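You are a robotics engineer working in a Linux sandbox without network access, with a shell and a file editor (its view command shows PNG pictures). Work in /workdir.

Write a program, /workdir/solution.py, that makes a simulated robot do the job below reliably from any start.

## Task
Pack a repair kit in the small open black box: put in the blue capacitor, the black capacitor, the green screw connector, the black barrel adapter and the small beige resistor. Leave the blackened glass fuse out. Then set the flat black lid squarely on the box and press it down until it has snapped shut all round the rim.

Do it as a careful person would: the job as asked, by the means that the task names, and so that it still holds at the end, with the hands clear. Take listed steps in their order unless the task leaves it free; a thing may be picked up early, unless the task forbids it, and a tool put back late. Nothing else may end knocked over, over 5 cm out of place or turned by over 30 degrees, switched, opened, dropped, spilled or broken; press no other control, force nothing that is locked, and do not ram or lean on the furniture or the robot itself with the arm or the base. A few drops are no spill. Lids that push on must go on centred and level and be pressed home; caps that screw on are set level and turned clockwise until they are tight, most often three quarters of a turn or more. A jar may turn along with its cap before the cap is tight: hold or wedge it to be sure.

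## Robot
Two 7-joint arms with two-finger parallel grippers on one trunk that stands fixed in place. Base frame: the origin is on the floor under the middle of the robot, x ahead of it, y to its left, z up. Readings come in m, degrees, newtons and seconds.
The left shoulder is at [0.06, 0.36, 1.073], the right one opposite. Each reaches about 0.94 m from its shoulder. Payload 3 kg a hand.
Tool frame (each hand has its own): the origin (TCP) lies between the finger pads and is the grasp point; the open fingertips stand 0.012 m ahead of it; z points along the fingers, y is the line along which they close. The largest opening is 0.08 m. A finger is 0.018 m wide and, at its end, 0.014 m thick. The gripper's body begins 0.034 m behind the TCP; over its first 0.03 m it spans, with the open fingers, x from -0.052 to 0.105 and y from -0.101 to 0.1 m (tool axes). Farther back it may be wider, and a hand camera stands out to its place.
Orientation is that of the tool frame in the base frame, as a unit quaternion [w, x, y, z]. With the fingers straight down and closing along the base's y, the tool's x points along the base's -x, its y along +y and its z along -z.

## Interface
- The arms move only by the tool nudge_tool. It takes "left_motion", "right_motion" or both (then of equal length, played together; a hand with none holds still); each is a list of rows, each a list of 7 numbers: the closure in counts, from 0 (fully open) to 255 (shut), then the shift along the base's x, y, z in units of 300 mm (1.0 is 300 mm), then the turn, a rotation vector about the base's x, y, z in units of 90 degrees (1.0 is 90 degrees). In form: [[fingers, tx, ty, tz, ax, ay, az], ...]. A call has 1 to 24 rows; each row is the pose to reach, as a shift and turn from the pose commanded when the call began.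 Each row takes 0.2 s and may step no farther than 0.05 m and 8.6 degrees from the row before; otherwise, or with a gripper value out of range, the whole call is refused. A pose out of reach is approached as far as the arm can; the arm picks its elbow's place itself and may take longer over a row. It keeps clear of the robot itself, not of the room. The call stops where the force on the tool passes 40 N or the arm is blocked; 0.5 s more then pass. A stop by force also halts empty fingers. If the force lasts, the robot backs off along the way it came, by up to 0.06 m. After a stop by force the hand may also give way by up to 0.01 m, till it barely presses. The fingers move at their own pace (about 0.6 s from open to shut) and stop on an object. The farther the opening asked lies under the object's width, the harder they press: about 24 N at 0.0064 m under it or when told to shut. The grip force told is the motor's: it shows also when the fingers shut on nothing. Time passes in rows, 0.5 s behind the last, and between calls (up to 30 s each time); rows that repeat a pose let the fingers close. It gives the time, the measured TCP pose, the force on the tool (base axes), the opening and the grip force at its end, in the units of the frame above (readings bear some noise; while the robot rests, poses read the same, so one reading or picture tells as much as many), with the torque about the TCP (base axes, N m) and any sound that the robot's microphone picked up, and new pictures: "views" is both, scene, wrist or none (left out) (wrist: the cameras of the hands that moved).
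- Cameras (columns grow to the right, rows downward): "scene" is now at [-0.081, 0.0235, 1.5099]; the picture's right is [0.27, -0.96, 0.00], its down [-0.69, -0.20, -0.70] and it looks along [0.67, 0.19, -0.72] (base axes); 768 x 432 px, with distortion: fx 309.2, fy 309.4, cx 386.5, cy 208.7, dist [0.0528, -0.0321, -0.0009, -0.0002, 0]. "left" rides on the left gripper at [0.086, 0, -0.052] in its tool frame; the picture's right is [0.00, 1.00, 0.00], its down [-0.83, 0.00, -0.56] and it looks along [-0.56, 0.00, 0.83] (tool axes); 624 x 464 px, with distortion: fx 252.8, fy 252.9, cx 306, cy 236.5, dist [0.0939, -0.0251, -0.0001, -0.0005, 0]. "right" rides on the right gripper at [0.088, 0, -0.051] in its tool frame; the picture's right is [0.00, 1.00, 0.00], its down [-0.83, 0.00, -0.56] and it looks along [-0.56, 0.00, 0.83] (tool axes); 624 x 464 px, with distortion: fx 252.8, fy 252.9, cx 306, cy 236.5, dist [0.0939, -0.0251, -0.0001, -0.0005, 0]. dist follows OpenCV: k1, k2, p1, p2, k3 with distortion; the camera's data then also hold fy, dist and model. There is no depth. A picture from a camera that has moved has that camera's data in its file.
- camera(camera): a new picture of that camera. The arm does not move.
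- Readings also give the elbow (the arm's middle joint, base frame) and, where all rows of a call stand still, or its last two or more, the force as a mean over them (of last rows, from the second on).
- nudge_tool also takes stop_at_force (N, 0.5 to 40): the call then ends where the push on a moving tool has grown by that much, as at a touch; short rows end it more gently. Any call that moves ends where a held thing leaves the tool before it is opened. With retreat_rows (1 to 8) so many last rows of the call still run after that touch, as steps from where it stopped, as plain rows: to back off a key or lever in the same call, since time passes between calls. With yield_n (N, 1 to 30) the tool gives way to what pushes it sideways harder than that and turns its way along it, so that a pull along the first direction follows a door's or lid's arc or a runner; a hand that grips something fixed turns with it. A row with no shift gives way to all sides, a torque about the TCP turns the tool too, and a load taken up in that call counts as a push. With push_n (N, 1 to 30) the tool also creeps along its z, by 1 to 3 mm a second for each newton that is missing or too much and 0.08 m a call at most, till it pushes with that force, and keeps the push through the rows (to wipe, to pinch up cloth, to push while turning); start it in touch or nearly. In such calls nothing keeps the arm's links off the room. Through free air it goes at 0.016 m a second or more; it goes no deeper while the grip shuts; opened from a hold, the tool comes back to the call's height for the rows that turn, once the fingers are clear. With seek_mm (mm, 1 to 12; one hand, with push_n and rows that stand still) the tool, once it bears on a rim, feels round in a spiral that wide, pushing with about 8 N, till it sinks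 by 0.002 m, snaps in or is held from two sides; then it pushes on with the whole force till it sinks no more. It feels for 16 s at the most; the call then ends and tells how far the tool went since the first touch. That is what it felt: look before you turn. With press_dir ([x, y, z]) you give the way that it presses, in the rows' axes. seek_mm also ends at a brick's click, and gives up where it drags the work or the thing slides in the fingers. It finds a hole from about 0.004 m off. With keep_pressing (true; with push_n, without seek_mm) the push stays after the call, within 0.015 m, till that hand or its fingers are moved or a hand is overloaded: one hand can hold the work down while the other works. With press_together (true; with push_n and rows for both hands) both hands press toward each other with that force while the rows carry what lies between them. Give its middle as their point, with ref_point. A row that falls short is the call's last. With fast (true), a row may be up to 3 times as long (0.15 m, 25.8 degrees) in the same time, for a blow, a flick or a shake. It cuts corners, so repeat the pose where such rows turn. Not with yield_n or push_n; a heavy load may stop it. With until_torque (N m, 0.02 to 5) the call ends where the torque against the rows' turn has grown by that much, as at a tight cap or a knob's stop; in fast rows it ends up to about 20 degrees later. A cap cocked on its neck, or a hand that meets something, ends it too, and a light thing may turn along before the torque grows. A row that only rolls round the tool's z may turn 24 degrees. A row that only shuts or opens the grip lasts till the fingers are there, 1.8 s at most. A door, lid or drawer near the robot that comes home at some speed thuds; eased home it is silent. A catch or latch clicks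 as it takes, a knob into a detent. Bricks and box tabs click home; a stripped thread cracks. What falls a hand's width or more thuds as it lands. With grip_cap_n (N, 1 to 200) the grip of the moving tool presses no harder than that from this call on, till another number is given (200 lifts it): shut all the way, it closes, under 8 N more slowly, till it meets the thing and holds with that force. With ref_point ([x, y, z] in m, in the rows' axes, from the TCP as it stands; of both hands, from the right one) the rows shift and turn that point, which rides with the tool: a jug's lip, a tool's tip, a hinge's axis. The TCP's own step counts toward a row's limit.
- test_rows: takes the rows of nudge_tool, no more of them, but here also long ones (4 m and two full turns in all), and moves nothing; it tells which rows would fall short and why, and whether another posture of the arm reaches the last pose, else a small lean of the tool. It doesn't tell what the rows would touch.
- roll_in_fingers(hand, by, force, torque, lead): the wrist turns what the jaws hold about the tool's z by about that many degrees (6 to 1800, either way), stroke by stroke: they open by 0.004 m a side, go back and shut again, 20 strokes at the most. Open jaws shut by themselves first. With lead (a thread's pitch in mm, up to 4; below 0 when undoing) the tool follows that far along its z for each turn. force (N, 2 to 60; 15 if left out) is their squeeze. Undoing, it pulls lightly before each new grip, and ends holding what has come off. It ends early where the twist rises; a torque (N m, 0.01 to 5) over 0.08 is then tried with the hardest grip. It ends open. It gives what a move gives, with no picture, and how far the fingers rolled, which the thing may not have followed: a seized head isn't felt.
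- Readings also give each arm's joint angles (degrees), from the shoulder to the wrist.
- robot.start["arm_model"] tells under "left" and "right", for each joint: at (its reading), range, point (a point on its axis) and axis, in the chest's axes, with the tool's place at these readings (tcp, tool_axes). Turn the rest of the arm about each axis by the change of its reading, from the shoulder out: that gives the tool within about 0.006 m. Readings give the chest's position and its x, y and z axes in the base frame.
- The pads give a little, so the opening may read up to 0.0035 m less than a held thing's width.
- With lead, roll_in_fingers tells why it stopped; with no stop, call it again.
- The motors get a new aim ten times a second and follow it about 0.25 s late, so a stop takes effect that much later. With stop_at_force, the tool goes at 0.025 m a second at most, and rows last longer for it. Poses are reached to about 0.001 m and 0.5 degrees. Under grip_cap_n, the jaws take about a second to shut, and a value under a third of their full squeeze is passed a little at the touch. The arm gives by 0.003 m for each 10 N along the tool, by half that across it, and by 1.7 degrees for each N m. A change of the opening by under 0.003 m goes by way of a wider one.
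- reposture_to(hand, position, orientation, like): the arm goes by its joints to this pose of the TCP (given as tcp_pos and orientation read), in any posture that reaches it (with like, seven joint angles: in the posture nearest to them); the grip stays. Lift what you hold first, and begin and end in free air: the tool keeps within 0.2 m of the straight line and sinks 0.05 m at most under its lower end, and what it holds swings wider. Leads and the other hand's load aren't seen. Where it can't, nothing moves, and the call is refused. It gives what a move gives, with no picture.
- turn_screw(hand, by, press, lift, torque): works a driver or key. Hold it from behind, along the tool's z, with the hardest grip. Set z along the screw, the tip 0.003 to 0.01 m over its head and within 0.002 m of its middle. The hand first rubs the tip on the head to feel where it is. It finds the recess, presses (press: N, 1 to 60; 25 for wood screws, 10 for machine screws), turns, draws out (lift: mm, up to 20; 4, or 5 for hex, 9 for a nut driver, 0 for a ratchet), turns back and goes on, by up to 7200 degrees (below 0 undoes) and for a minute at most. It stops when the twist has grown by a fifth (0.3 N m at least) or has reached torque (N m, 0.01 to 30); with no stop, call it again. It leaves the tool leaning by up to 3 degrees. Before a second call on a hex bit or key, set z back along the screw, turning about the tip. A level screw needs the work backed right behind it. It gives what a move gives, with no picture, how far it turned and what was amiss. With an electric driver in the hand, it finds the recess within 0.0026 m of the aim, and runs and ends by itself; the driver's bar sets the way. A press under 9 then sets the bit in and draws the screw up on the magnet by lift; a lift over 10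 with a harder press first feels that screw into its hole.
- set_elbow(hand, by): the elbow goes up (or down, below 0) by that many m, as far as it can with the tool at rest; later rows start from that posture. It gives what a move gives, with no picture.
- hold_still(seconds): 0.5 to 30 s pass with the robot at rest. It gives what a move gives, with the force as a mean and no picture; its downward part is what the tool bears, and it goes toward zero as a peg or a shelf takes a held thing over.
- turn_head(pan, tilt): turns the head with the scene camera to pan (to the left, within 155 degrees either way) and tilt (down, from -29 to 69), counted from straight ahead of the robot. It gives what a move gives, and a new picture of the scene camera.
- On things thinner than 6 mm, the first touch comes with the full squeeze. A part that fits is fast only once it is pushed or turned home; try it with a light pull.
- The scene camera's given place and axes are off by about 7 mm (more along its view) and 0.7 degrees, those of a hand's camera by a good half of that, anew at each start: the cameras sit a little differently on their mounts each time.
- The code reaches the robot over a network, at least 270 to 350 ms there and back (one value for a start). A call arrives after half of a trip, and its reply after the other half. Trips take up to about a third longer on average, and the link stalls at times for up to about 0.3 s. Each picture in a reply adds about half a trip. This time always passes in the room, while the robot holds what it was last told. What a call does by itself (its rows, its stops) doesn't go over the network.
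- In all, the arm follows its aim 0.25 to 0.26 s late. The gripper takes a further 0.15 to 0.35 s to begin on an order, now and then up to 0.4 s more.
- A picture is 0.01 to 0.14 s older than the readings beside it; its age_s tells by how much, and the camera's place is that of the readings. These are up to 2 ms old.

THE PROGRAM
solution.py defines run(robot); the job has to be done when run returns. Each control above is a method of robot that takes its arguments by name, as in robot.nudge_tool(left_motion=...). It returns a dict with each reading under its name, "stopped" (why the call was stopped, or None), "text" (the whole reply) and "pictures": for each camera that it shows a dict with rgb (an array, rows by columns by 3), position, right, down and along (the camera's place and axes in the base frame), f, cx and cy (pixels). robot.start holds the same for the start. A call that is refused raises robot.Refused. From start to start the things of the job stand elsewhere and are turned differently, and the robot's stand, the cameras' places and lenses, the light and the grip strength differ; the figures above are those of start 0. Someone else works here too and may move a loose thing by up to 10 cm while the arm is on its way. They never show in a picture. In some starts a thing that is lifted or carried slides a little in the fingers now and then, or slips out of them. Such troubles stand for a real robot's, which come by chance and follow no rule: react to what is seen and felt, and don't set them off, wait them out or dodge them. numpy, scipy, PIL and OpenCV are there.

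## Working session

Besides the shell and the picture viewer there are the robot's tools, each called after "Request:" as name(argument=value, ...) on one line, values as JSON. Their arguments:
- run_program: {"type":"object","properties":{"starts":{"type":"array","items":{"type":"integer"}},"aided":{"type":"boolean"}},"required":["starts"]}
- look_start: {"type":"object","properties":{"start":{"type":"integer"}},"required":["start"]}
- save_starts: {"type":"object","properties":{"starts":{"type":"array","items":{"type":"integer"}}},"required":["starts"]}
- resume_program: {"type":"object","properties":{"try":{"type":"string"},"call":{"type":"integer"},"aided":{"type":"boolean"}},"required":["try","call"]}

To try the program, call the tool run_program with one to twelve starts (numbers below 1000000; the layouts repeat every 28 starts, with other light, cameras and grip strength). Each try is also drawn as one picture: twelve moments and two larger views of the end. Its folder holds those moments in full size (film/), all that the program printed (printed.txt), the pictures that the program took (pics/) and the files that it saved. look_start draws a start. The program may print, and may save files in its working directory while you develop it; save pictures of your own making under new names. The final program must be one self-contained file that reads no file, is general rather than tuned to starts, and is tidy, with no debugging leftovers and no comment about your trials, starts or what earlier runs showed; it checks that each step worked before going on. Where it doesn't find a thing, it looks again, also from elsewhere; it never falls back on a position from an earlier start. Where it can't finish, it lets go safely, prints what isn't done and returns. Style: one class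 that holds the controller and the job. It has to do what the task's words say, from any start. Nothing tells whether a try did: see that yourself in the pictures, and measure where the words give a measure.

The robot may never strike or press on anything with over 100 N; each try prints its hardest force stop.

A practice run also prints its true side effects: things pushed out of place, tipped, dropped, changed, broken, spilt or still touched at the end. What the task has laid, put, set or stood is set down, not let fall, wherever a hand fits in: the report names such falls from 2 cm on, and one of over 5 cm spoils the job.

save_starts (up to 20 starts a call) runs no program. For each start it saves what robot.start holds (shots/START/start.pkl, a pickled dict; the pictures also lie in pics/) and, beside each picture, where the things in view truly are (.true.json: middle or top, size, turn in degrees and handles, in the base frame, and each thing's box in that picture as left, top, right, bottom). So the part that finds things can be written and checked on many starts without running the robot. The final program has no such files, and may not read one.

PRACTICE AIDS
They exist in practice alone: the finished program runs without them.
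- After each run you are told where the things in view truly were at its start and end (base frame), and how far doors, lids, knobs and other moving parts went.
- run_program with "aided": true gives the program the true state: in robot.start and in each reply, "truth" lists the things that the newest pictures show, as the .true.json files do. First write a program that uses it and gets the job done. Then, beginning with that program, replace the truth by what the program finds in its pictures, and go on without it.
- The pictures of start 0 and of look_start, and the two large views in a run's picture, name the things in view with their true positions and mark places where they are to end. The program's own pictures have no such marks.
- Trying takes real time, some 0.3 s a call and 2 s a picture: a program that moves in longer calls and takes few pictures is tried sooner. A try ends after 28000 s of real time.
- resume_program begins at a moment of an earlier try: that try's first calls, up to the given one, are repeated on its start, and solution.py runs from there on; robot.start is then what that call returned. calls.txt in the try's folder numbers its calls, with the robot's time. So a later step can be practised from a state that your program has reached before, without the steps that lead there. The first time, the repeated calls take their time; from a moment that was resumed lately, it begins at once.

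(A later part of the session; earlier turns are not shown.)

```bash
cd /workdir; cat src/30_move.py
```

```text
    # ------------------------------------------------------------------ moving

    def call(self, control, **arguments):
        """Use one of the robot's controls and note what it reads."""
        if self.clock > self.deadline:
            raise TimeoutError("the time allowed has run out")
        try:
            reply = getattr(self.robot, control)(**arguments)
        except self.robot.Refused as refusal:
            raise RuntimeError(f"the robot refused: {refusal}") from refusal
        self.note(reply)
        return reply

    def note(self, reply):
        """Keep a reply's readings, and listen for the lid."""
        self.clock = reply.get("clock", self.clock)
        self.snapped |= any("heard" in line and "snap" in line for line in reply["text"].splitlines())
        for arm in self.arms:
            if f"{arm.hand}_tcp_pos" in reply:
                tool = Rotation.from_quat(np.roll(reply[f"{arm.hand}_orientation"], -1)).as_matrix()
                arm.pose = self.wound(arm, self.pose_of(reply[f"{arm.hand}_tcp_pos"], tool))
                arm.width = reply[f"{arm.hand}_gripper_width"]

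    def nudge(self, arm, steps, touch=None):
        """Play shifts and turns; with touch (N), stop at a contact and tell whether there was one."""
        arguments = {f"{arm.hand}_motion": [[arm.closure, *step] for step in np.round(steps, 6).tolist()]}
        if touch:
            arguments["stop_at_force"] = touch
        stopped = self.call("nudge_tool", **arguments)["stopped"]
        if arm.load and arm.width < arm.load.width - 0.004:
            raise RuntimeError(f"the {arm.load.name} has slipped out")
        if stopped and not (touch and "as was asked" in stopped):
            raise RuntimeError(f"the {arm.hand} hand was stopped: {stopped}")
        return bool(stopped)

    def move(self, arm, pose, step=0.024, touch=None):
        """Go straight to a pose, or as near as the arm reaches; tell whether it touched."""
        way = self.wound(arm, pose) - arm.pose
        count = int(max(np.linalg.norm(way[:3]) / step, np.linalg.norm(way[3:]) / 7)) + 1
        path = arm.pose + np.outer(np.linspace(0, 1, count + 1), way)
        for _ in range(3):
            excess = np.maximum(self.strain(arm, path[1:])[0] + 0.002, 0) / self.apart(path[1:], arm.shoulder)
            path[1:, :2] -= excess[:, None] * (path[1:, :2] - arm.shoulder[:2])
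        for first in range(0, count, 24):
            origin, poses = path[first], path[first + 1:first + 25]
            turns = Rotation.from_matrix(self.tool_axes(poses) @ self.tool_axes(origin).T).as_rotvec()
            if self.nudge(arm, np.c_[(poses - origin)[:, :3] / 0.3, turns / (np.pi / 2)], touch):
                return True
        return False

    def settle(self, arm, pose):
        """Come to a nearby pose as exactly as the arm can."""
        for _ in range(3):
            miss = self.wound(arm, pose) - arm.pose
            if np.linalg.norm(miss[:3]) < 0.0007 and np.abs(miss[3:]).max() < 0.5:
                return
            self.move(arm, pose)
        if np.linalg.norm(pose[:3] - arm.pose[:3]) > 0.004:
            raise RuntimeError(f"the {arm.hand} hand falls short of its aim")

    def lower(self, arm, pose, beyond=0.0):
        """Come down on a pose, the last of the way slowly and farther if asked; tell whether it touched."""
        way = pose - arm.pose
        near = pose - np.r_[way[:3] * min(0.005 / np.linalg.norm(way[:3]), 1), 0, 0, 0]
        return (self.move(arm, near, 0.003, touch=4)
                or self.move(arm, pose - beyond * self.RISE, 0.001, touch=3))

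    def set_opening(self, arm, opening, wait=True):
        """Open or shut the fingers, at once or during the next move."""
        arm.closure = int(np.clip(round(255 * (1 - opening / self.OPEN)), 0, 255))
        if wait:
            self.nudge(arm, np.zeros((1, 6)))

    def carried(self, arm, points):
        """Points of the held thing's own frame in the tool frame."""
        return points @ arm.load.axes.T + arm.load.origin

    def safe_height(self, arm, pose):
        """The height at which a hand that is turned like this, and its load, pass over the box."""
        points = self.fingers(0)[0]
        if arm.load:
            points = np.vstack([points, self.carried(arm, self.bulk(arm.load.name))])
        tallest = self.SHAPES["box"].size[2] + self.KNOB.top * self.snapped
        return self.table + tallest + 0.011 - (points @ self.tool_axes(pose)[2]).min()

    def over(self, arm, pose):
        """The pose from which the hand comes in along its fingers."""
        along = self.tool_axes(pose)[:, 2]
        return pose + np.r_[along * max(self.safe_height(arm, pose) - pose[2], 0.01) / along[2], 0, 0, 0]

    def rise(self, arm, height):
        """Go straight up to a height, if the hand is lower."""
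        if arm.pose[2] < height - 0.002:
            self.move(arm, np.r_[arm.pose[:2], height, arm.pose[3:]], 0.012)

    def travel(self, arm, pose, opening=None):
        """Go to a pose over the top of all things, with the other hand out of the way."""
        for other in self.arms:
            if other is not arm:
                self.park(other)
        arm.parked = False
        height = max(self.safe_height(arm, arm.pose), self.safe_height(arm, pose))
        self.rise(arm, height)
        if opening:
            self.set_opening(arm, opening, wait=False)
        self.move(arm, np.r_[pose[:2], max(pose[2], height), pose[3:]], 0.016 if arm.load else 0.024)

    def park(self, arm):
        """Take a hand up and to its own side."""
        if not arm.parked:
            spot = np.array([0.5, 0.38 * arm.side, self.table + 0.24])
            yaw = arm.pose[3] - self.bearing(arm, arm.pose) + self.bearing(arm, spot)
            self.rise(arm, self.table + 0.09)
            self.move(arm, np.r_[spot, yaw, 0, 0])
            arm.parked = True

    # ------------------------------------------------------------------ looking

    def picture(self, arm):
        """A new picture from an arm's camera."""
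        return self.call("camera", camera=arm.hand)["pictures"][arm.hand]

    def look(self, arm):
        """What an arm's camera shows past the fingers and their load."""
        view = self.make_view(arm, self.picture(arm))
        if arm.load:
            view.hidden |= self.silhouette(view, self.carried(arm, self.bulk(arm.load.name))
                                           @ view.tool.T + view.tcp, 6)
        return view

    def go_look(self, arm, x, y, height):
        """Put an arm's camera over a spot, looking straight down past the open fingers."""
        eye = np.array([x, y, self.table + height])
        pose = np.r_[eye, self.bearing(arm, eye) - 175 * arm.side, 34, 0]
        pose[:3] -= self.tool_axes(pose) @ arm.eye
        self.travel(arm, pose, self.OPEN)

    def viewer(self, place):
        """The arm to look at a place with: the one at work, unless the other is much nearer."""
        return min(self.arms, key=lambda arm: self.apart(place, arm.shoulder) + 0.1 * arm.parked)

    def inspect(self, name, arm=None):
        """Follow a thing from its last place till it is seen from close above; give that view or None."""
        close = 0.17 if name in self.PARTS else 0.2
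        height = close
        for _ in range(4):
            guess = self.places[name]
            viewer = arm or self.viewer(guess)
            self.go_look(viewer, *guess[:2], height)
            view = self.look(viewer)
            if name in self.scan(view):
                if height == close and self.apart(self.places[name], guess) < 0.02:
                    return view
                height = close
            elif height == close:
                height = 0.32
            else:
                break
        return None

    def find(self, name, arm=None):
        """A close view of a thing; where it is not at its last place, search the table for it."""
        view = name in self.places and self.inspect(name, arm)
        for viewer, (x, y, height) in product(sorted(self.arms, key=lambda a: a.parked), self.VIEWPOINTS):
            if not view:
                self.go_look(viewer, x, y * viewer.side, height)
                view = name in self.scan(self.look(viewer)) and self.inspect(name, arm)
        if not view:
            raise RuntimeError(f"the {name} is not to be found")
        return view

    def check_unmoved(self, arm, name, tolerance):
        """Take a last look at a thing before reaching for it."""
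        place, view = self.places[name], self.look(arm)
        if name in self.scan(view):
            moved = self.apart(self.places[name], place) > tolerance
        else:
            moved = self.bare(view, name, place) > (0.4 if name in self.PARTS else 0.05)
        if moved:
            raise RuntimeError(f"the {name} is no longer where it was")

    def feel_table(self, arm, view):
        """Find the table's exact height by touching a bare spot near the middle of a view."""
        room = ndimage.distance_transform_edt(view.wood)
        rows, columns = np.indices(room.shape)
        merit = np.minimum(room, 45) - 0.1 * np.hypot(columns - view.lens[0, 2], rows - view.lens[1, 2])
        spot = self.unproject(view, np.unravel_index(merit.argmax(), merit.shape)[::-1], self.table)[0]
        pose = np.r_[spot + self.TIP * self.UP, self.bearing(arm, spot) - 150 * arm.side, 0, 0]
        self.travel(arm, pose + 0.07 * self.RISE, 0.02)
        if self.bare(self.look(arm), "resistor", np.r_[spot, pose[3] + 90]) < 0.8:
            raise RuntimeError("the spot to feel the table at is not bare")
        if not self.move(arm, pose - 0.04 * self.RISE, 0.003, touch=3):
            raise RuntimeError("the table is not where it seemed to be")
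        self.move(arm, arm.pose + 0.004 * self.RISE)
        if not self.move(arm, arm.pose - 0.008 * self.RISE, 0.0008, touch=2.5):
            raise RuntimeError("the table is not where it was felt")
        self.table = arm.pose[2] - self.TIP - 0.0003

    def explore(self):
        """True up both hand cameras, feel the table and note what lies on it."""
        for arm in self.arms:
            pictures = []
            for x, y, height in self.VIEWPOINTS:
                self.go_look(arm, x, y * arm.side, height)
                pictures.append(self.picture(arm))
                if len(pictures) > 1 and self.calibrate(arm, [self.make_view(arm, p) for p in pictures]):
                    break
            views = [self.make_view(arm, picture) for picture in pictures]
            if arm is self.arms[0]:
                self.feel_table(arm, views[0])
            for view in views:
                self.scan(view)
```

```bash
cd /workdir; cat src/40_job.py; cat dev.py off.py crop.py
```

```text
    # ------------------------------------------------------------------ grasping

    def part_grasps(self, name):
        """Ways to grip a small part: across it or by its ends, and aslant if need be."""
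        shape, place = self.SHAPES[name], self.places[name]
        length, width, height = shape.size
        ways = [(0, width, shape.span, 3.0 * (name.endswith("capacitor")))]
        if shape.span == length:
            ways.append((90, length, width, 1.0))
        for (quarter, gap, side, cost), flip, skew, pitch, back in product(
                ways, (0, 180), (0, 12, -12, 24, -24, 36, -36), (0, 12, 24, 35, 45), (0, 0.3)):
            yaw, lean, slant = place[3] + quarter + flip + skew, np.radians(pitch), np.radians(abs(skew))
            ahead = 0.006 * np.sin(lean) + back * min(side, length)
            lift = max(0.0015, height / 2 - 0.004) + self.TIP * np.cos(lean) + 0.009 * np.sin(lean)
            yield Record(pose=np.r_[self.placed(np.array([ahead, 0, lift]), np.r_[place[:3], yaw]), yaw, pitch, 0],
                         opening=gap * np.cos(slant) + min(side, length) * np.sin(slant) + 0.011,
                         width=gap, skew=skew, feel=0.0, cost=cost + pitch / 15 + abs(skew) / 8 + 10 * back)

    def slab_grasps(self, name):
        """Ways to grip the box by a wall, or the lid by its knob."""
        place, (length, width, height) = self.places[name], self.SHAPES[name].size
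        for quarter, pitch in product(range(4), (0, 12, 24, 35, 42)):
            angles = place[3] + 90 * quarter, pitch, 0
            if name == "lid":
                lean, gap = np.radians(pitch), self.KNOB.size[1 - quarter % 2]
                lift = height + 0.0008 + self.TIP * np.cos(lean) + 0.009 * np.sin(lean)
                yield Record(pose=np.r_[self.placed(np.array([self.KNOB.x, 0, lift]), place), angles],
                             opening=gap + 0.012, width=gap, skew=0, feel=0.004,
                             cost=pitch + (0, 6, 3, 6)[quarter])
                continue
            along, across = (width, length) if quarter % 2 else (length, width)
            for side, end in product((-1, 1), (0, 1)):
                spot = np.array([end * (along / 2 - 0.023), side * (across - self.WALL) / 2, height - 0.001])
                yield Record(pose=np.r_[self.placed(spot, np.r_[place[:3], angles[0]]), angles],
                             opening=0.018, width=self.WALL, skew=0, feel=0.0,
                             cost=pitch / 15 + end + quarter % 2)

    def choose_grasp(self, name):
        """The easiest grasp that an arm reaches and that keeps clear of the other things."""
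        palm = self.cuboid(np.linspace(-0.052, 0.105, 14), np.linspace(-0.1, 0.1, 17), [-0.034])
        grasps = list(self.part_grasps(name) if name in self.PARTS else self.slab_grasps(name))
        poses, options = np.array([grasp.pose for grasp in grasps]), []
        for arm in self.arms:
            stretch, twist = self.strain(arm, poses)
            options += [Record(**vars(grasp), arm=arm, strain=250 * max(far + 0.015, 0) + 0.3 * arm.parked
                               + 0.002 * abs(self.wound(arm, grasp.pose)[3] - arm.pose[3]))
                        for grasp, far, turned in zip(grasps, stretch, twist) if far < -0.001 and turned < 0]
        if not options:
            raise RuntimeError(f"the {name} is out of reach")

        def cost(grasp):
            hand = np.vstack([*self.fingers(grasp.opening), palm])
            swept = np.vstack([hand - back * self.UP for back in (0, 0.012, 0.024)])
            room = self.clearance(swept @ self.tool_axes(grasp.pose).T + grasp.pose[:3], self.places, name)
            return grasp.cost + grasp.strain + 1500 * max(0.004 - room, 0)

        return min(options, key=cost)

    def take(self, name):
        """Grip a thing that has just been seen, and give the arm that holds it."""
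        grasp, place = self.choose_grasp(name), self.places[name]
        arm = grasp.arm
        self.travel(arm, self.over(arm, grasp.pose), grasp.opening)
        self.check_unmoved(arm, name, 0.005)
        self.settle(arm, self.over(arm, grasp.pose))
        if self.lower(arm, grasp.pose, grasp.feel):
            if arm.pose[2] > grasp.pose[2] + 0.005:
                raise RuntimeError(f"something is in the way of the {name}")
            self.move(arm, arm.pose + 0.001 * self.RISE)
        self.set_opening(arm, 0)
        if not max(grasp.width - 0.004, 0.0008) < arm.width < grasp.width + 0.003:
            raise RuntimeError(f"the fingers have not got hold of the {name}")
        tool = self.tool_axes(arm.pose)
        arm.load = Record(name=name, width=arm.width, grasp=grasp, origin=(place[:3] - arm.pose[:3]) @ tool,
                          axes=tool.T @ self.turn(place[3] + grasp.skew))
        arm.load.origin[1] = ((place[:3] - grasp.pose[:3]) @ self.tool_axes(grasp.pose))[1]
        return arm

    def load_place(self, arm):
        """Where the held thing is now."""
        tool = self.tool_axes(arm.pose)
        x, y, _ = tool @ arm.load.axes[:, 0]
        return np.r_[arm.pose[:3] + tool @ arm.load.origin, np.degrees(np.arctan2(y, x))]

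    def release(self, arm, opening):
        """Let go of the load and draw the hand up."""
        arm.load = None
        self.set_opening(arm, opening)
        self.rise(arm, self.safe_height(arm, arm.pose))

    def set_down(self, arm, pose):
        """Lower the load on to the table at a pose and let go."""
        self.lower(arm, pose, 0.003)
        self.places[arm.load.name] = self.load_place(arm) * [1, 1, 0, 1] + [0, 0, self.table, 0]
        self.release(arm, arm.load.grasp.opening)

    def bring_near(self, name):
        """See the box or the lid from close above, after drawing it in if it is too far to work on."""
        def beyond(spots):
            ranges = [self.apart(spots, arm.shoulder) for arm in self.arms]
            return (np.max if name == "box" else np.min)(ranges, axis=0) - self.RANGE - 0.03 * (name == "lid")

        view = self.find(name)
        if name == "lid":
            self.orient_lid(view)
        place = self.places[name]
        if beyond(place) < 0:
            return
        shifts = self.cuboid(np.arange(-0.33, 0.03, 0.008), np.arange(-0.3, 0.3, 0.008), [0])
        front = min(other[0] for other in self.places.values()) - 0.03
        shifts = shifts[(beyond(place[:3] + shifts) < -0.01) & (place[0] + shifts[:, 0] > front)]
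        if not len(shifts):
            raise RuntimeError(f"there is no room to bring the {name} within reach")
        bulk = self.placed(self.bulk(name), place)
        room = self.clearance(bulk + shifts[:, None], self.places, name)
        shift = shifts[np.argmax(np.minimum(room, 0.035) - 0.12 * np.linalg.norm(shifts, axis=1))]
        swept = np.vstack([bulk + share * shift for share in np.linspace(0, 1, 20)])
        lift = 0.005 if self.clearance(swept, self.places, name) > 0.004 else 0.025
        arm = self.take(name)
        goal = arm.pose + np.r_[shift, 0, 0, 0]
        self.rise(arm, goal[2] + lift)
        self.move(arm, goal + lift * self.RISE, 0.012)
        self.set_down(arm, goal)
        self.find(name, arm)
        if beyond(self.places[name]) > 0:
            raise RuntimeError(f"the {name} is still too far away")

    def recover(self):
        """After a failed step: put back what is held, and free the hands."""
        for arm in self.arms:
            load = arm.load
            if load and arm.width < load.width - 0.004:
                self.note_fall(arm)
            elif load and (load.name == "box" or self.snapped):
                self.set_down(arm, np.r_[arm.pose[:2], load.grasp.pose[2], arm.pose[3:]])
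            elif load:
                self.travel(arm, load.grasp.pose)
                self.set_down(arm, load.grasp.pose)
            self.release(arm, arm.width + 0.006 if arm.closure == 255 else self.OPEN * (1 - arm.closure / 255))

    # ------------------------------------------------------------------ packing

    def in_box(self, place):
        """A place in the box's frame, on its floor."""
        box = self.places["box"]
        return np.r_[((place[:3] - box[:3]) @ self.turn(box[3]))[:2], self.FLOOR, place[3] - box[3]]

    def note_fall(self, arm):
        """Note where a thing that has slipped out must have come down."""
        name, place = arm.load.name, self.load_place(arm)
        place[2] = self.table
        if name in self.PARTS and self.clearance(place[None, :3], {"box": self.places["box"]}) < 0:
            self.contents[name] = self.in_box(place)
            self.places.pop(name, None)
        else:
            self.places[name] = place

    def choose_slot(self, arm, opening, failed):
        """The best way to set the held part down in the box: a pose in the box's frame, and the drop."""
        name, box = arm.load.name, self.places["box"]
        length, width, height = self.SHAPES["box"].size
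        cavity = np.array([length, width]) / 2 - self.WALL
        spots = self.cuboid(np.arange(-0.036, 0.037, 0.002), np.arange(-0.024, 0.025, 0.002), [0])
        options = []
        for yaw, drop in product(range(0, 360, 90), (0, 0.006, 0.012)):
            tool = self.tool_axes(np.array([0, 0, 0, yaw, 0, 0]))
            load = self.carried(arm, self.bulk(name)) @ tool.T
            fingers = np.vstack(self.fingers(opening)) @ tool.T
            z = self.FLOOR - min(load[:, 2].min(), fingers[:, 2].min())
            points = np.vstack([load, fingers + drop * self.UP]) + z * self.UP
            points = points[points[:, 2] < height + 0.001] + spots[:, None]
            room = np.minimum(self.clearance(points, self.contents),
                              (cavity - np.abs(points[..., :2])).min((1, 2)))
            poses = np.c_[self.placed(spots + z * self.UP, box), np.tile([box[3] + yaw, 0, 0], (len(spots), 1))]
            stretch, twist = self.strain(arm, poses)
            x, y, _ = tool @ arm.load.axes[:, 0]
            askew = abs(self.wrap(np.degrees(np.arctan2(y, x)) - self.PARTS[name][2], 180)) / 90
            costs = (6000 * np.maximum(0.002 - room, 0) + 1000 * drop + 2 * askew
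                     + 300 * self.apart(spots + load.mean(0), np.array(self.PARTS[name]))
                     + 0.002 * abs(self.wound(arm, poses[0])[3] - arm.pose[3])
                     + 1000 * ((stretch > -0.003) | (twist > 0)))
            for slot in failed:
                costs += 30 * (self.apart(spots, slot) < 0.008)
            options.append((costs.min(), np.r_[spots[costs.argmin(), :2], z + drop, yaw], drop))
        return min(options, key=lambda option: option[0])[1:]

    def pack(self, name):
        """Pick a part up and set it down in the box."""
        self.find(name)
        arm = self.take(name)
        opening, failed = arm.load.grasp.width + 0.004, []
        for _ in range(3):
            slot, drop = self.choose_slot(arm, opening, failed)

            def pose():
                return np.r_[self.placed(slot[:3], self.places["box"]), self.places["box"][3] + slot[3], 0, 0]

            self.travel(arm, pose())
            self.check_unmoved(arm, "box", 0.005)
            self.settle(arm, self.over(arm, pose()))
            self.lower(arm, pose(), 0.001)
            if arm.pose[2] - pose()[2] + drop < max(0.007, drop + 0.003):
                self.contents[name] = self.in_box(self.load_place(arm))
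                del self.places[name]
                self.release(arm, opening)
                return
            failed.append(slot)
        raise RuntimeError(f"the {name} finds no free spot in the box")

    def check_contents(self):
        """Take back as unpacked any part that turns out to lie on the table."""
        for name in self.contents.keys() & self.places.keys():
            if self.inspect(name):
                del self.contents[name]
            else:
                del self.places[name]

    # ------------------------------------------------------------------ closing

    def measure_lid(self, arm):
        """See how the lid sits in the fingers, against the bare table where it lay."""
        self.travel(arm, arm.load.grasp.pose)
        view = self.make_view(arm, self.picture(arm))
        corners = self.carried(arm, self.body("lid")) @ view.tool.T + view.tcp
        knob = view.tcp + view.tool @ [0, 0, self.TIP]
        turn, shift, hits = self.align(view, [corners], knob, [0.003, 0.003, 0.0002, 0.004, 0.004, 0.04],
                                       (24, 12, 6, 3, 2))
        if hits.mean() < 0.6:
            raise RuntimeError("the lid does not sit squarely in the fingers")
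        origin = (view.tcp + view.tool @ arm.load.origin - knob) @ turn.T + knob + shift
        arm.load.origin = (origin - view.tcp) @ view.tool
        arm.load.axes = view.tool.T @ turn @ view.tool @ arm.load.axes

    def seat_pose(self, arm):
        """The pose at which the held lid lies level and centred on the rim."""
        box, poses = self.places["box"], []
        for flip in (0, 180):
            tool = self.turn(box[3] + flip) @ arm.load.axes.T
            poses.append(self.pose_of(box[:3] + self.SHAPES["box"].size[2] * self.UP - tool @ arm.load.origin, tool))
        return min(poses, key=lambda pose: self.strain(arm, pose)[0] + (self.strain(arm, pose)[1] > 0))

    def put_lid_on(self):
        """Set the lid on the box and press it home by its knob."""
        self.bring_near("lid")
        arm = self.take("lid")
        for _ in range(3):
            self.measure_lid(arm)
            seat = self.seat_pose(arm)
            ahead = self.turn(seat[3])[:, 0] * (0.086 - 0.5 * self.SHAPES["lid"].span - self.KNOB.x)
            self.travel(arm, seat + np.r_[ahead, 0, 0, 0])
            self.check_unmoved(arm, "box", 0.005)
            seat = self.seat_pose(arm)
            self.travel(arm, seat)
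            self.settle(arm, seat + 0.006 * self.RISE)
            self.move(arm, seat - 0.004 * self.RISE, 0.0006, touch=3)
            if arm.pose[2] > seat[2] + 0.004:
                raise RuntimeError("the lid does not come down on the rim")
            self.move(arm, arm.pose - 0.013 * self.RISE, 0.0006, touch=24)
            if self.snapped:
                self.release(arm, arm.load.grasp.opening)
                return
        raise RuntimeError("the lid does not snap")

    def press_rim(self):
        """Press on the lid's corners away from the knob, and feel that they are down."""
        box = self.places["box"]
        arm = min(self.arms, key=lambda arm: arm.parked)
        place = np.r_[box[:3], box[3] + self.wrap(arm.pose[3] - box[3], 180) * 0 + 180 * (abs(self.wrap(arm.pose[3] - box[3])) > 90)]
        top = self.SHAPES["box"].size[2] + self.SHAPES["lid"].size[2] + self.TIP
        for side in (-1, 1):
            pose = np.r_[self.placed(np.array([0.032, 0.016 * side, top]), place), place[3], 0, 0]
            self.travel(arm, pose, 0.001)
            self.move(arm, pose + 0.004 * self.RISE)
            if not self.move(arm, pose - 0.01 * self.RISE, 0.0007, touch=18) or arm.pose[2] > pose[2] + 0.002:
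                raise RuntimeError("the lid is not down all round")

    # ------------------------------------------------------------------ the job

    def persist(self, step, *arguments):
        """Try a step until it works; tell whether it did."""
        for _ in range(self.ATTEMPTS):
            try:
                self.recover() if self.troubled else None
                self.troubled = False
                step(*arguments)
                return True
            except RuntimeError as trouble:
                print(f"Trying again: {trouble}.")
                self.troubled = True
        return False

    def fill(self, name):
        self.bring_near("box")
        self.check_contents()
        if name not in self.contents:
            self.pack(name)

    def final_check(self):
        self.bring_near("box")
        self.check_contents()

    def work(self):
        """Do the job and leave the hands clear."""
        self.troubled = False
        self.table = self.estimate_table([self.make_view(arm, self.robot.start["pictures"][arm.hand])
                                          for arm in self.arms])
        closed = False
        try:
            if self.persist(self.explore):
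                for _ in range(2):
                    for name in self.PARTS:
                        if name not in self.contents:
                            self.persist(self.fill, name)
                    self.persist(self.final_check)
                    if len(self.contents) == len(self.PARTS):
                        closed = self.persist(self.put_lid_on) and self.persist(self.press_rim)
                        break
        except TimeoutError as trouble:
            print(f"Giving up: {trouble}.")
        self.deadline = self.clock + 120
        self.persist(lambda: [self.park(arm) for arm in self.arms])
        for name in self.PARTS.keys() - self.contents.keys():
            print(f"Not done: the {name} is not in the box.")
        print("The kit is packed and the lid is shut." if closed else "Not done: the lid is not shut.")


def run(robot):
    """Do the job."""
    KitPacker(robot).work()


import pickle, time, traceback
TN={'barrel adapter':'barrel adapter','project box':'box','project box lid':'lid','screw connector':'screw connector','small resistor':'resistor','blackened fuse':'fuse'}
class Dev(KitPacker):
    LOG=[]; OUT=[]; t0=time.process_time()
    def say(s,*a): s.OUT.append('%.0f '%s.clock+' '.join(str(np.round(x,4).tolist()) if isinstance(x,(np.ndarray,float,np.floating)) else str(x) for x in a))
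    def call(s,control,**k):
        r=super().call(control,**k)
        if control=='camera':
            a=[a for a in s.arms if a.hand==k['camera']][0]; s.truth=r.get('truth')
            p=dict(r['pictures'][a.hand]); p['rgb']=cv2.imencode('.png',p['rgb'])[1]
            s.LOG.append(pickle.dumps(dict(hand=a.hand,pic=p,truth=s.truth,arms=s.arms,places=s.places,table=s.table,contents=s.contents,clock=s.clock)))
        else:
            h=[l for l in r['text'].split('\n') if 'heard' in l]; hand=[x for x in k if 'motion' in x][0][:-7]
            a=[a for a in s.arms if a.hand==hand][0]
            if h or r['stopped']: s.say('  call',h,str(r['stopped'])[:40],k.get('stop_at_force'),a.pose,r[hand+'_ft_force'],a.width)
        return r
    def scan(s,view):
        f=super().scan(view); o=[]
        for n,p in f.items():
            c=[t for t in (getattr(s,'truth',None) or []) if TN.get(t['name'])==n or (t['name']=='capacitor' and 'capacitor' in n)]
            if c:
                t=min(c,key=lambda t:np.linalg.norm(t['centre'][:2]-p[:2])); y=t['yaw']+(90 if t['tilt']>60 else 0)
                o.append(n[:5]+':e%.1f,%.1f,%.1f'%(*((p[:2]-t['centre'][:2])*1000),(p[3]-y+90)%180-90))
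            else: o.append(n[:5]+':%.0f,%.0f,%.0f'%(p[0]*1000,p[1]*1000,p[3]))
        s.say('  scan',len(s.LOG)-1,*o); return f
    def calibrate(s,arm,views):
        ok=super().calibrate(arm,views); s.say('calib',arm.hand,ok,(arm.eye-arm.given_eye)*1000); return ok
    def feel_table(s,*a):
        t=s.table; super().feel_table(*a); s.say('table',t,s.table)
    def choose_grasp(s,name):
        g=super().choose_grasp(name); s.say('grasp',name,g.arm.hand,g.pose,'skew',g.skew,'open',g.opening,'w',g.width); return g
    def take(s,name):
        a=super().take(name); s.say('took',name,a.width,(a.pose-s.wound(a,a.load.grasp.pose))[:3]*1000); return a
    def choose_slot(s,*a):
        r=super().choose_slot(*a); s.say('slot',r[0]*[1000,1000,1000,1],r[1]); return r
    def release(s,arm,opening):
        s.say('release',arm.hand,arm.load and arm.load.name,arm.pose); super().release(arm,opening)
    def measure_lid(s,arm):
        o,ax=arm.load.origin,arm.load.axes; super().measure_lid(arm); s.say('lid in hand',(arm.load.origin-o)*1000,Rotation.from_matrix(arm.load.axes@ax.T).as_rotvec(degrees=True))
    def seat_pose(s,arm):
        p=super().seat_pose(arm); s.say('seat',p); return p
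    def recover(s):
        s.say('RECOVER'); super().recover()
def run(robot):
    d=Dev(robot)
    try: d.work()
    except Exception: print(traceback.format_exc()[-1500:])
    print('clock %.0f cpu %.0f pics %d'%(d.clock,time.process_time()-d.t0,len(d.LOG)))
    pickle.dump(d.LOG,open('log.pkl','wb')); open('trace.txt','w').write('\n'.join(d.OUT)+'\n')
import glob,pickle,time,sys
exec(''.join(open(f).read() for f in sorted(glob.glob('/workdir/src/*.py'))))
TN={'barrel adapter':'barrel adapter','project box':'box','project box lid':'lid','screw connector':'screw connector','small resistor':'resistor','blackened fuse':'fuse'}
def mkp(S):
    k=KitPacker(Record(start=S)); k.table=0.74; k.A={a.hand:a for a in k.arms}
    return k
def errs(found,truth):
    o={}
    for n,p in found.items():
        c=[t for t in truth if TN.get(t['name'])==n or (t['name']=='capacitor' and 'capacitor' in n)]
        if not c: o[n]=None; continue
        t=min(c,key=lambda t:np.linalg.norm(t['centre'][:2]-p[:2])); y=t['yaw']+(90 if t['tilt']==90 else 0)
        o[n]=np.r_[(p[:2]-t['centre'][:2])*1000,(p[3]-y+90)%180-90]
    return o
def load(d,i):
    "state and view of picture i of a run"
    r=pickle.loads(pickle.load(open(d+'/log.pkl','rb'))[i]) if isinstance(d,str) else pickle.loads(d[i])
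    k=KitPacker.__new__(KitPacker); k.arms=r['arms']; k.places=r['places']; k.table=r['table']; k.contents=r['contents']; k.snapped=False
    r['pic']['rgb']=cv2.imdecode(r['pic']['rgb'],1); a=[a for a in k.arms if a.hand==r['hand']][0]
    k.picture=lambda arm:r['pic']
    return k,a,r
from off import *
# crop.py run thing half_mm idx... : rectified crops round a thing
d,name,half=sys.argv[1],sys.argv[2],float(sys.argv[3])/1000; L=pickle.load(open(d+'/log.pkl','rb')); ims=[]
for i in sys.argv[4:]:
    k,a,r=load(L,int(i)); v=k.make_view(a,r['pic']); k.scan(v); p=k.places[name]
    s=np.linspace(-half,half,300); g=k.placed(k.cuboid(-s,-s,[0.008]),p*[1,1,1,0] if name!='box' else p)
    px=k.project(v,g).reshape(300,300,2).astype(np.float32)
    im=cv2.remap(r['pic']['rgb'][...,::-1],px[...,0],px[...,1],cv2.INTER_CUBIC); im=(255*(im/255.)**0.6).astype(np.uint8)
    cv2.putText(im,i,(2,14),0,0.5,(0,255,255)); ims.append(im)
while len(ims)%5: ims.append(0*im)
cv2.imwrite('tmp/a.png',np.vstack([np.hstack(ims[i:i+5]) for i in range(0,len(ims),5)]))
```

```bash
cd /workdir; ls runs | tail; cat runs/015_start1/trace.txt | cut -c1-220 | head -150; cat runs/015_start1/printed.txt
```

```text
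013_start8
014_start32
014_start4
014_start42
014_start45
014_start60
014_start64
014_start8
015_start1
015_start4
13 calib right True [-1.1509, 5.7333, -6.4251]
23   call [] stopped in row 24 (right hand): the forc 3 [0.7257, -0.0778, 0.7523, 173.0046, -0.014, -0.2288] [0.5, 1.0, 0.5] 0.0199
27   call [] stopped in row 8 (right hand): the force 2.5 [0.7254, -0.077, 0.7523, 173.0046, -0.014, -0.2288] [-0.4, -0.6, 0.0] 0.0199
27 table 0.7332 0.74
27   scan 2 lid:e1.1,-0.6,0.0 box:e1.6,0.9,0.0 blue :e0.3,2.5,0.0 resis:e-0.2,1.1,0.0 fuse:e1.8,0.7,-9.0 black:e0.9,1.1,0.0 barre:e0.8,4.8,0.0
27   scan 2 box:e1.1,-0.0,-0.1 lid:e1.2,-1.5,0.1 blue :e0.3,-0.2,0.0 fuse:e1.2,-4.6,0.0 black:e0.7,-0.9,0.0 barre:e0.3,3.9,0.0
46 calib left True [3.8012, -1.9925, -0.6192]
46   scan 4 box:e2.3,-1.1,-0.2 lid:e1.9,-1.8,0.0 blue :e1.3,-0.5,0.0 screw:e-0.3,0.2,-6.0 resis:e0.5,-1.3,-3.0 fuse:e2.2,-6.8,0.0 black:e1.9,-1.6,0.0 barre:e1.9,3.3,0.0
46   scan 4 box:e1.9,-0.6,-0.3 lid:e1.6,-1.7,0.0 blue :e1.0,-0.4,0.0 fuse:e1.8,-5.5,0.0 black:e1.5,-1.6,0.0 barre:e130.1,225.9,-3.0
49   scan 5 box:e1.5,-1.0,-0.2 fuse:e1.9,-7.7,0.0 black:e0.6,0.3,0.0
49 grasp box left [0.8619, 0.142, 0.772, 187.8311, 24.0, 0.0] skew 0 open 0.018 w 0.0025
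52   scan 6 box:e1.4,-1.8,-0.3
62 took box 0.0025 [0.0521, -0.5426, -0.3]
72   call [] stopped in row 9 (left hand): the force  3 [0.7081, 0.0649, 0.7717, -172.4676, 23.6899, 0.1746] [0.6, 0.1, 0.9] 0.0026
72 release left box [0.7081, 0.0649, 0.7717, -172.4676, 23.6899, 0.1746]
77   scan 7 box:e1.1,-1.6,0.4 lid:e1.2,-1.7,0.0 resis:e1.0,-0.8,0.0 fuse:799,144,90 black:e1.5,-1.3,0.0 barre:e1.0,3.4,0.0
80   scan 8 box:e1.3,-1.7,0.5 blue :e1.0,-0.7,0.0 resis:e0.7,-1.3,3.0 black:e1.9,-1.6,0.0
80 grasp blue capacitor left [0.701, 0.1363, 0.7558, 180.0, 0.0, 0.0] skew 0 open 0.036 w 0.025
84   scan 9 box:e1.5,-3.5,0.3 blue :e0.7,-1.0,0.0 black:e1.8,-1.9,0.0
95 took blue capacitor 0.0245 [0.6025, 0.27, -0.05]
95 slot [-4.0, 20.0, 19.7488, 90.0] 0
100   scan 10 box:e0.5,-1.5,0.2
108   call [] stopped in row 7 (left hand): the force  3 [0.6938, 0.009, 0.7605, -172.89, -0.1002, -0.2359] [0.1, 0.5, -0.5] 0.0242
108 release left blue capacitor [0.6938, 0.009, 0.7605, -172.89, -0.1002, -0.2359]
115   scan 11 box:e1.5,-1.6,0.5 lid:e1.3,-1.6,-0.0 resis:e-0.1,0.1,0.0 fuse:800,144,90 black:e1.7,-1.5,0.0 barre:e1.0,3.7,0.0
118   scan 12 black:e1.3,-1.8,0.0
118 grasp black capacitor left [0.7913, 0.1362, 0.7558, 204.0, 0.0, 0.0] skew 24 open 0.0401 w 0.025
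122   scan 13 black:e0.7,-1.9,0.0
131 RECOVER
131 release right None [0.5008, -0.3794, 0.9792, 147.3697, 0.1421, 0.0778]
132 release left None [0.7914, 0.136, 0.7551, -155.9865, 0.2242, 0.0477]
138   scan 14 box:e1.3,-2.1,0.5 lid:e1.0,-2.1,-0.1 resis:e1.2,-1.3,0.0 fuse:799,142,90 black:e1.6,-0.5,-1.0 barre:e0.3,3.1,0.0
142   scan 15 black:e1.4,-1.1,-1.0
142 grasp black capacitor left [0.7914, 0.1349, 0.7558, 204.0, 0.0, 0.0] skew 24 open 0.0401 w 0.025
147   scan 16 black:e0.7,-1.0,-1.0
156 took black capacitor 0.0276 [-0.3888, 0.0368, 0.25]
156 slot [-4.0, -20.0, 20.0926, 90.0] 0
161   scan 17 box:e-0.1,-1.9,0.3 lid:e2.2,-3.4,-0.1
171   call [] stopped in row 7 (left hand): the force  3 [0.7334, 0.0141, 0.7597, -173.119, 0.2288, 0.0138] [-0.4, 0.9, -0.6] 0.0276
171 release left black capacitor [0.7334, 0.0141, 0.7597, -173.119, 0.2288, 0.0138]
178   scan 18 box:e1.6,-1.8,0.4 lid:e1.3,-1.9,0.0 resis:e0.9,-1.1,0.0 barre:e0.5,3.3,0.0
182   scan 19 screw:e1.2,-1.4,3.0 resis:e2.3,-3.4,0.0
182 grasp screw connector left [0.5502, 0.2486, 0.7535, 165.0, 0.0, 0.0] skew 0 open 0.021 w 0.01
186   scan 20 screw:e0.9,-1.2,3.0
196 took screw connector 0.0091 [-1.0028, 0.3772, 0.0]
196 slot [-4.0, 2.0, 17.545, 90.0] 0
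198 RECOVER
198 release right None [0.5007, -0.3795, 0.9794, 147.3697, 0.1421, 0.0778]
200   call [] stopped in row 1 (left hand): the held t None [0.5007, -0.3795, 0.9794, 147.3697, 0.1421, 0.0778] [0.0, 0.3, -0.1] 0.0199
200 RECOVER
200 release right None [0.5007, -0.3795, 0.9794, 147.3697, 0.1421, 0.0778]
200 release left screw connector [0.5497, 0.2485, 0.7973, -195.174, -0.2424, -0.0833]
205   scan 21 box:e1.5,-1.8,0.4 lid:e1.2,-2.1,0.0 resis:e-0.1,-0.4,0.0 barre:e0.9,3.3,0.0
209   scan 22 screw:e1.6,-0.9,0.0 resis:e2.0,-2.7,0.0
209 grasp screw connector left [0.5506, 0.2481, 0.7535, 165.0, 0.0, 0.0] skew 0 open 0.021 w 0.01
214   scan 23 screw:e1.1,-1.1,0.0
224 took screw connector 0.0091 [0.391, 0.7896, -0.5]
224 slot [-4.0, 0.0, 17.053, 90.0] 0
231   scan 24 box:e0.2,-1.7,0.3
236   call [] stopped in row 11 (left hand): the force 4 [0.7153, 0.0114, 0.7718, -172.8903, -0.0142, 0.2288] [-0.5, 0.6, 0.4] 0.0091
236 slot [-12.0, 0.0, 17.053, 90.0] 0
240   scan 25 box:e-0.6,-1.6,0.3
246   call [] stopped in row 11 (left hand): the force 4 [0.7162, 0.003, 0.772, -172.7754, 0.2143, 0.2432] [-0.4, -0.4, -0.2] 0.0091
246 slot [4.0, 0.0, 17.053, 90.0] 0
249   scan 26 box:e-0.5,-1.9,0.4
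252   call [] stopped in row 11 (left hand): the force 4 [0.7152, 0.0197, 0.7715, -172.3178, 0.3276, 0.2516] [-0.7, 0.6, 0.6] 0.0091
252 RECOVER
252 release right None [0.5007, -0.3795, 0.9794, 147.3697, 0.1421, 0.0778]
265   call [] stopped in row 6 (left hand): the force  3 [0.5501, 0.2479, 0.7548, -195.0606, -0.2273, 0.03] [1.2, 1.0, -0.2] 0.0091
265 release left screw connector [0.5501, 0.2479, 0.7548, -195.0606, -0.2273, 0.03]
269 release left None [0.5499, 0.2481, 0.796, -195.1739, 0.0605, 0.4545]
274   scan 27 box:e0.8,-0.8,0.4 lid:e1.2,-1.7,-0.0 resis:e-0.2,0.0,0.0 barre:e1.0,3.6,0.0
278   scan 28 screw:e1.6,-1.5,0.0 resis:e2.3,-3.1,0.0
278 grasp screw connector left [0.5496, 0.2475, 0.7535, 165.0, 0.0, 0.0] skew 0 open 0.021 w 0.01
284   scan 29 screw:e1.1,-1.8,0.0
295 took screw connector 0.0096 [0.12, 0.7026, -0.3]
295 slot [-4.0, 0.0, 17.2266, 90.0] 0
302   scan 30 box:e-0.4,-0.9,0.2
307   call [] stopped in row 11 (left hand): the force 4 [0.7153, 0.0117, 0.7717, -173.0046, 0.014, -0.2288] [0.2, 0.6, 0.4] 0.0096
307 slot [-12.0, 0.0, 17.2266, 90.0] 0
311   scan 31 box:e-0.1,-1.4,0.3
318   call [] stopped in row 11 (left hand): the force 4 [0.7176, 0.0029, 0.7729, -172.6614, 0.107, 0.1217] [-1.1, -1.0, 0.0] 0.0096
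318 slot [4.0, 0.0, 17.2266, 90.0] 0
321   scan 32 box:e-0.2,-1.4,0.5
326   call [] stopped in row 11 (left hand): the force 4 [0.716, 0.0177, 0.7718, -172.6614, 0.107, 0.1217] [-0.7, -0.1, 0.9] 0.0096
326 RECOVER
326 release right None [0.5005, -0.3796, 0.9794, 147.3697, 0.1421, 0.0778]
338   call [] stopped in row 6 (left hand): the force  3 [0.5497, 0.2473, 0.7546, -195.0605, 0.0, 0.0] [0.2, 0.5, -0.3] 0.0096
338 release left screw connector [0.5497, 0.2473, 0.7546, -195.0605, 0.0, 0.0]
342 release left None [0.5495, 0.2481, 0.7962, -195.0605, 0.0, 0.0]
347   scan 33 box:e1.3,-0.8,-0.5 lid:e1.4,-1.7,-0.1 resis:e1.2,-0.5,0.0 barre:e1.1,3.7,0.0
350   scan 34 box:e1.7,0.6,-0.4 lid:e1.5,-2.1,-0.0 barre:e0.9,3.7,0.0
350 grasp barrel adapter left [0.6609, -0.0843, 0.7544, 270.0, 0.0, 0.0] skew 0 open 0.0237 w 0.0127
356   scan 35 box:e2.9,0.6,-0.5 lid:e1.6,-0.5,-0.1 barre:e1.3,5.0,0.0
365 took barrel adapter 0.012 [-0.1373, -0.2191, -1.65]
365 slot [22.0, 0.0, 16.7177, 180.0] 0
370   scan 36 box:e1.6,-1.8,-0.6 resis:e0.1,0.2,0.0
378   call [] stopped in row 7 (left hand): the force  3 [0.7149, 0.0365, 0.7566, -82.7814, -0.0554, -0.4096] [-0.4, -0.2, 0.1] 0.012
378 release left barrel adapter [0.7149, 0.0365, 0.7566, -82.7814, -0.0554, -0.4096]
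386   scan 37 box:e1.0,-1.6,0.1 lid:e1.3,-1.7,-0.0 resis:e1.0,-0.5,0.0
389   scan 38 resis:e1.1,-1.4,3.0
389 grasp resistor left [0.6301, 0.1116, 0.7535, 153.0, 0.0, 0.0] skew 0 open 0.02 w 0.009
394   scan 39 resis:e-0.0,-1.3,3.0
405 took resistor 0.0083 [0.5886, -0.159, -0.4]
405 slot [-28.0, 0.0, 17.1656, 180.0] 0
412   scan 40 box:e0.8,-0.6,0.0
416   call [] stopped in row 7 (left hand): the force  4 [0.7219, -0.0116, 0.7818, -82.7058, -0.0757, -0.086] [-1.3, 1.3, 0.9] 0.0083
416 slot [-28.0, -8.0, 23.1656, 180.0] 0.006
419   scan 41 box:e1.4,-0.1,-0.0
424   call [] stopped in row 7 (left hand): the force  4 [0.7302, -0.0114, 0.7819, -83.1908, -0.2378, -0.0953] [-0.1, -0.9, 0.3] 0.0083
424 slot [-28.0, 8.0, 23.1656, 180.0] 0.006
427   scan 42 box:e0.8,-0.2,0.0
430   call [] stopped in row 7 (left hand): the force  4 [0.7137, -0.0141, 0.782, -82.7058, -0.0757, -0.086] [-0.4, 0.1, 0.8] 0.0083
430 RECOVER
430 release right None [0.5005, -0.3796, 0.9794, 147.3697, 0.1421, 0.0778]
443   call [] stopped in row 8 (left hand): the force  3 [0.6302, 0.1119, 0.7538, -207.0718, -0.2229, 0.0537] [0.2, -1.0, 0.2] 0.0083
443 release left resistor [0.6302, 0.1119, 0.7538, -207.0718, -0.2229, 0.0537]
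447 release left None [0.6298, 0.1116, 0.7957, -207.0718, -0.0846, 0.1383]
451   scan 43 box:e1.1,-0.9,0.1 lid:e1.3,-1.8,-0.0 resis:e-0.6,-0.3,-3.0
454   scan 44 resis:e0.6,-1.9,0.0
454 grasp resistor left [0.6296, 0.1111, 0.7535, 153.0, 0.0, 0.0] skew 0 open 0.02 w 0.009
458   scan 45 resis:e0.5,-1.8,0.0
467 took resistor 0.0084 [0.0864, -0.136, 0.4]
467 slot [-28.0, 0.0, 17.9727, 180.0] 0
474   scan 46 box:e1.0,0.2,0.1
480   call [] stopped in row 12 (left hand): the force 4 [0.7226, -0.0128, 0.769, -82.9432, 0.2377, 0.0959] [0.1, 0.2, -0.3] 0.0084
480 slot [-28.0, -8.0, 23.9727, 180.0] 0.006
483   scan 47 box:e1.3,-0.5,0.0
489   call [] stopped in row 4 (left hand): the force  3 [0.7313, -0.0121, 0.7692, -82.8677, 0.2476, -0.0657] [0.2, -0.3, 0.5] 0.0084
489 slot [-28.0, 8.0, 23.9727, 180.0] 0.006
492   scan 48 box:e1.1,-0.6,0.0
495   call [] stopped in row 7 (left hand): the force  4 [0.7149, -0.015, 0.7829, -82.8673, -0.2375, -0.096] [0.3, -0.4, -1.0] 0.0084
495 RECOVER
495 release right None [0.5005, -0.3796, 0.9794, 147.3697, 0.1421, 0.0778]
508   call [] stopped in row 5 (left hand): the force  3 [0.6299, 0.111, 0.7555, -207.183, -0.2497, -0.0575] [0.3, -0.4, 0.8] 0.0082
508 release left resistor [0.6299, 0.111, 0.7555, -207.183, -0.2497, -0.0575]
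511 release left None [0.6295, 0.1108, 0.7954, -207.183, -0.2497, -0.0575]
515   scan 49 box:e1.7,-1.0,0.1 lid:e1.4,-1.8,-0.1 resis:e-0.5,-0.6,-3.0
518   scan 50 resis:e0.8,-1.5,0.0
518 grasp resistor left [0.6298, 0.1105, 0.7535, 153.0, 0.0, 0.0] skew 0 open 0.02 w 0.009
522   scan 51 resis:e-0.4,-1.5,0.0
532 took resistor 0.0082 [-0.1656, -1.0567, 0.7]
532 slot [-28.0, 0.0, 18.2187, 180.0] 0
539   scan 52 box:e1.6,0.3,0.1
548   call [] stopped in row 6 (left hand): the force  3 [0.7231, -0.0132, 0.7578, -83.1053, 0.0858, -0.076] [-0.6, 0.5, 0.5] 0.0082
548 release left resistor [0.7231, -0.0132, 0.7578, -83.1053, 0.0858, -0.076]
557   scan 53 box:e0.7,-0.9,0.2 lid:e1.3,-1.7,0.0
558   scan 54 box:e0.8,-0.9,0.2 lid:e1.3,-1.6,0.0
562   scan 55 screw:e1.3,-1.5,0.0
562 grasp screw connector left [0.5493, 0.2465, 0.7535, 165.0, 0.0, 0.0] skew 0 open 0.021 w 0.01
Trying again: the fingers have not got hold of the black capacitor.
Trying again: the screw connector has slipped out.
Trying again: the right hand was stopped: stopped in row 1 (left hand): the held thing left the tool; the commanded pose is now the measured one.
Trying again: the screw connector finds no free spot in the box.
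Trying again: the screw connector finds no free spot in the box.
Trying again: the resistor finds no free spot in the box.
Trying again: the resistor finds no free spot in the box.
Trying again: the screw connector finds no free spot in the box.
Trying again: the screw connector finds no free spot in the box.
Trying again: the screw connector finds no free spot in the box.
Trying again: the screw connector finds no free spot in the box.
Not done: the screw connector is not in the box.
Not done: the lid is not shut.
clock 856 cpu 63 pics 79
```

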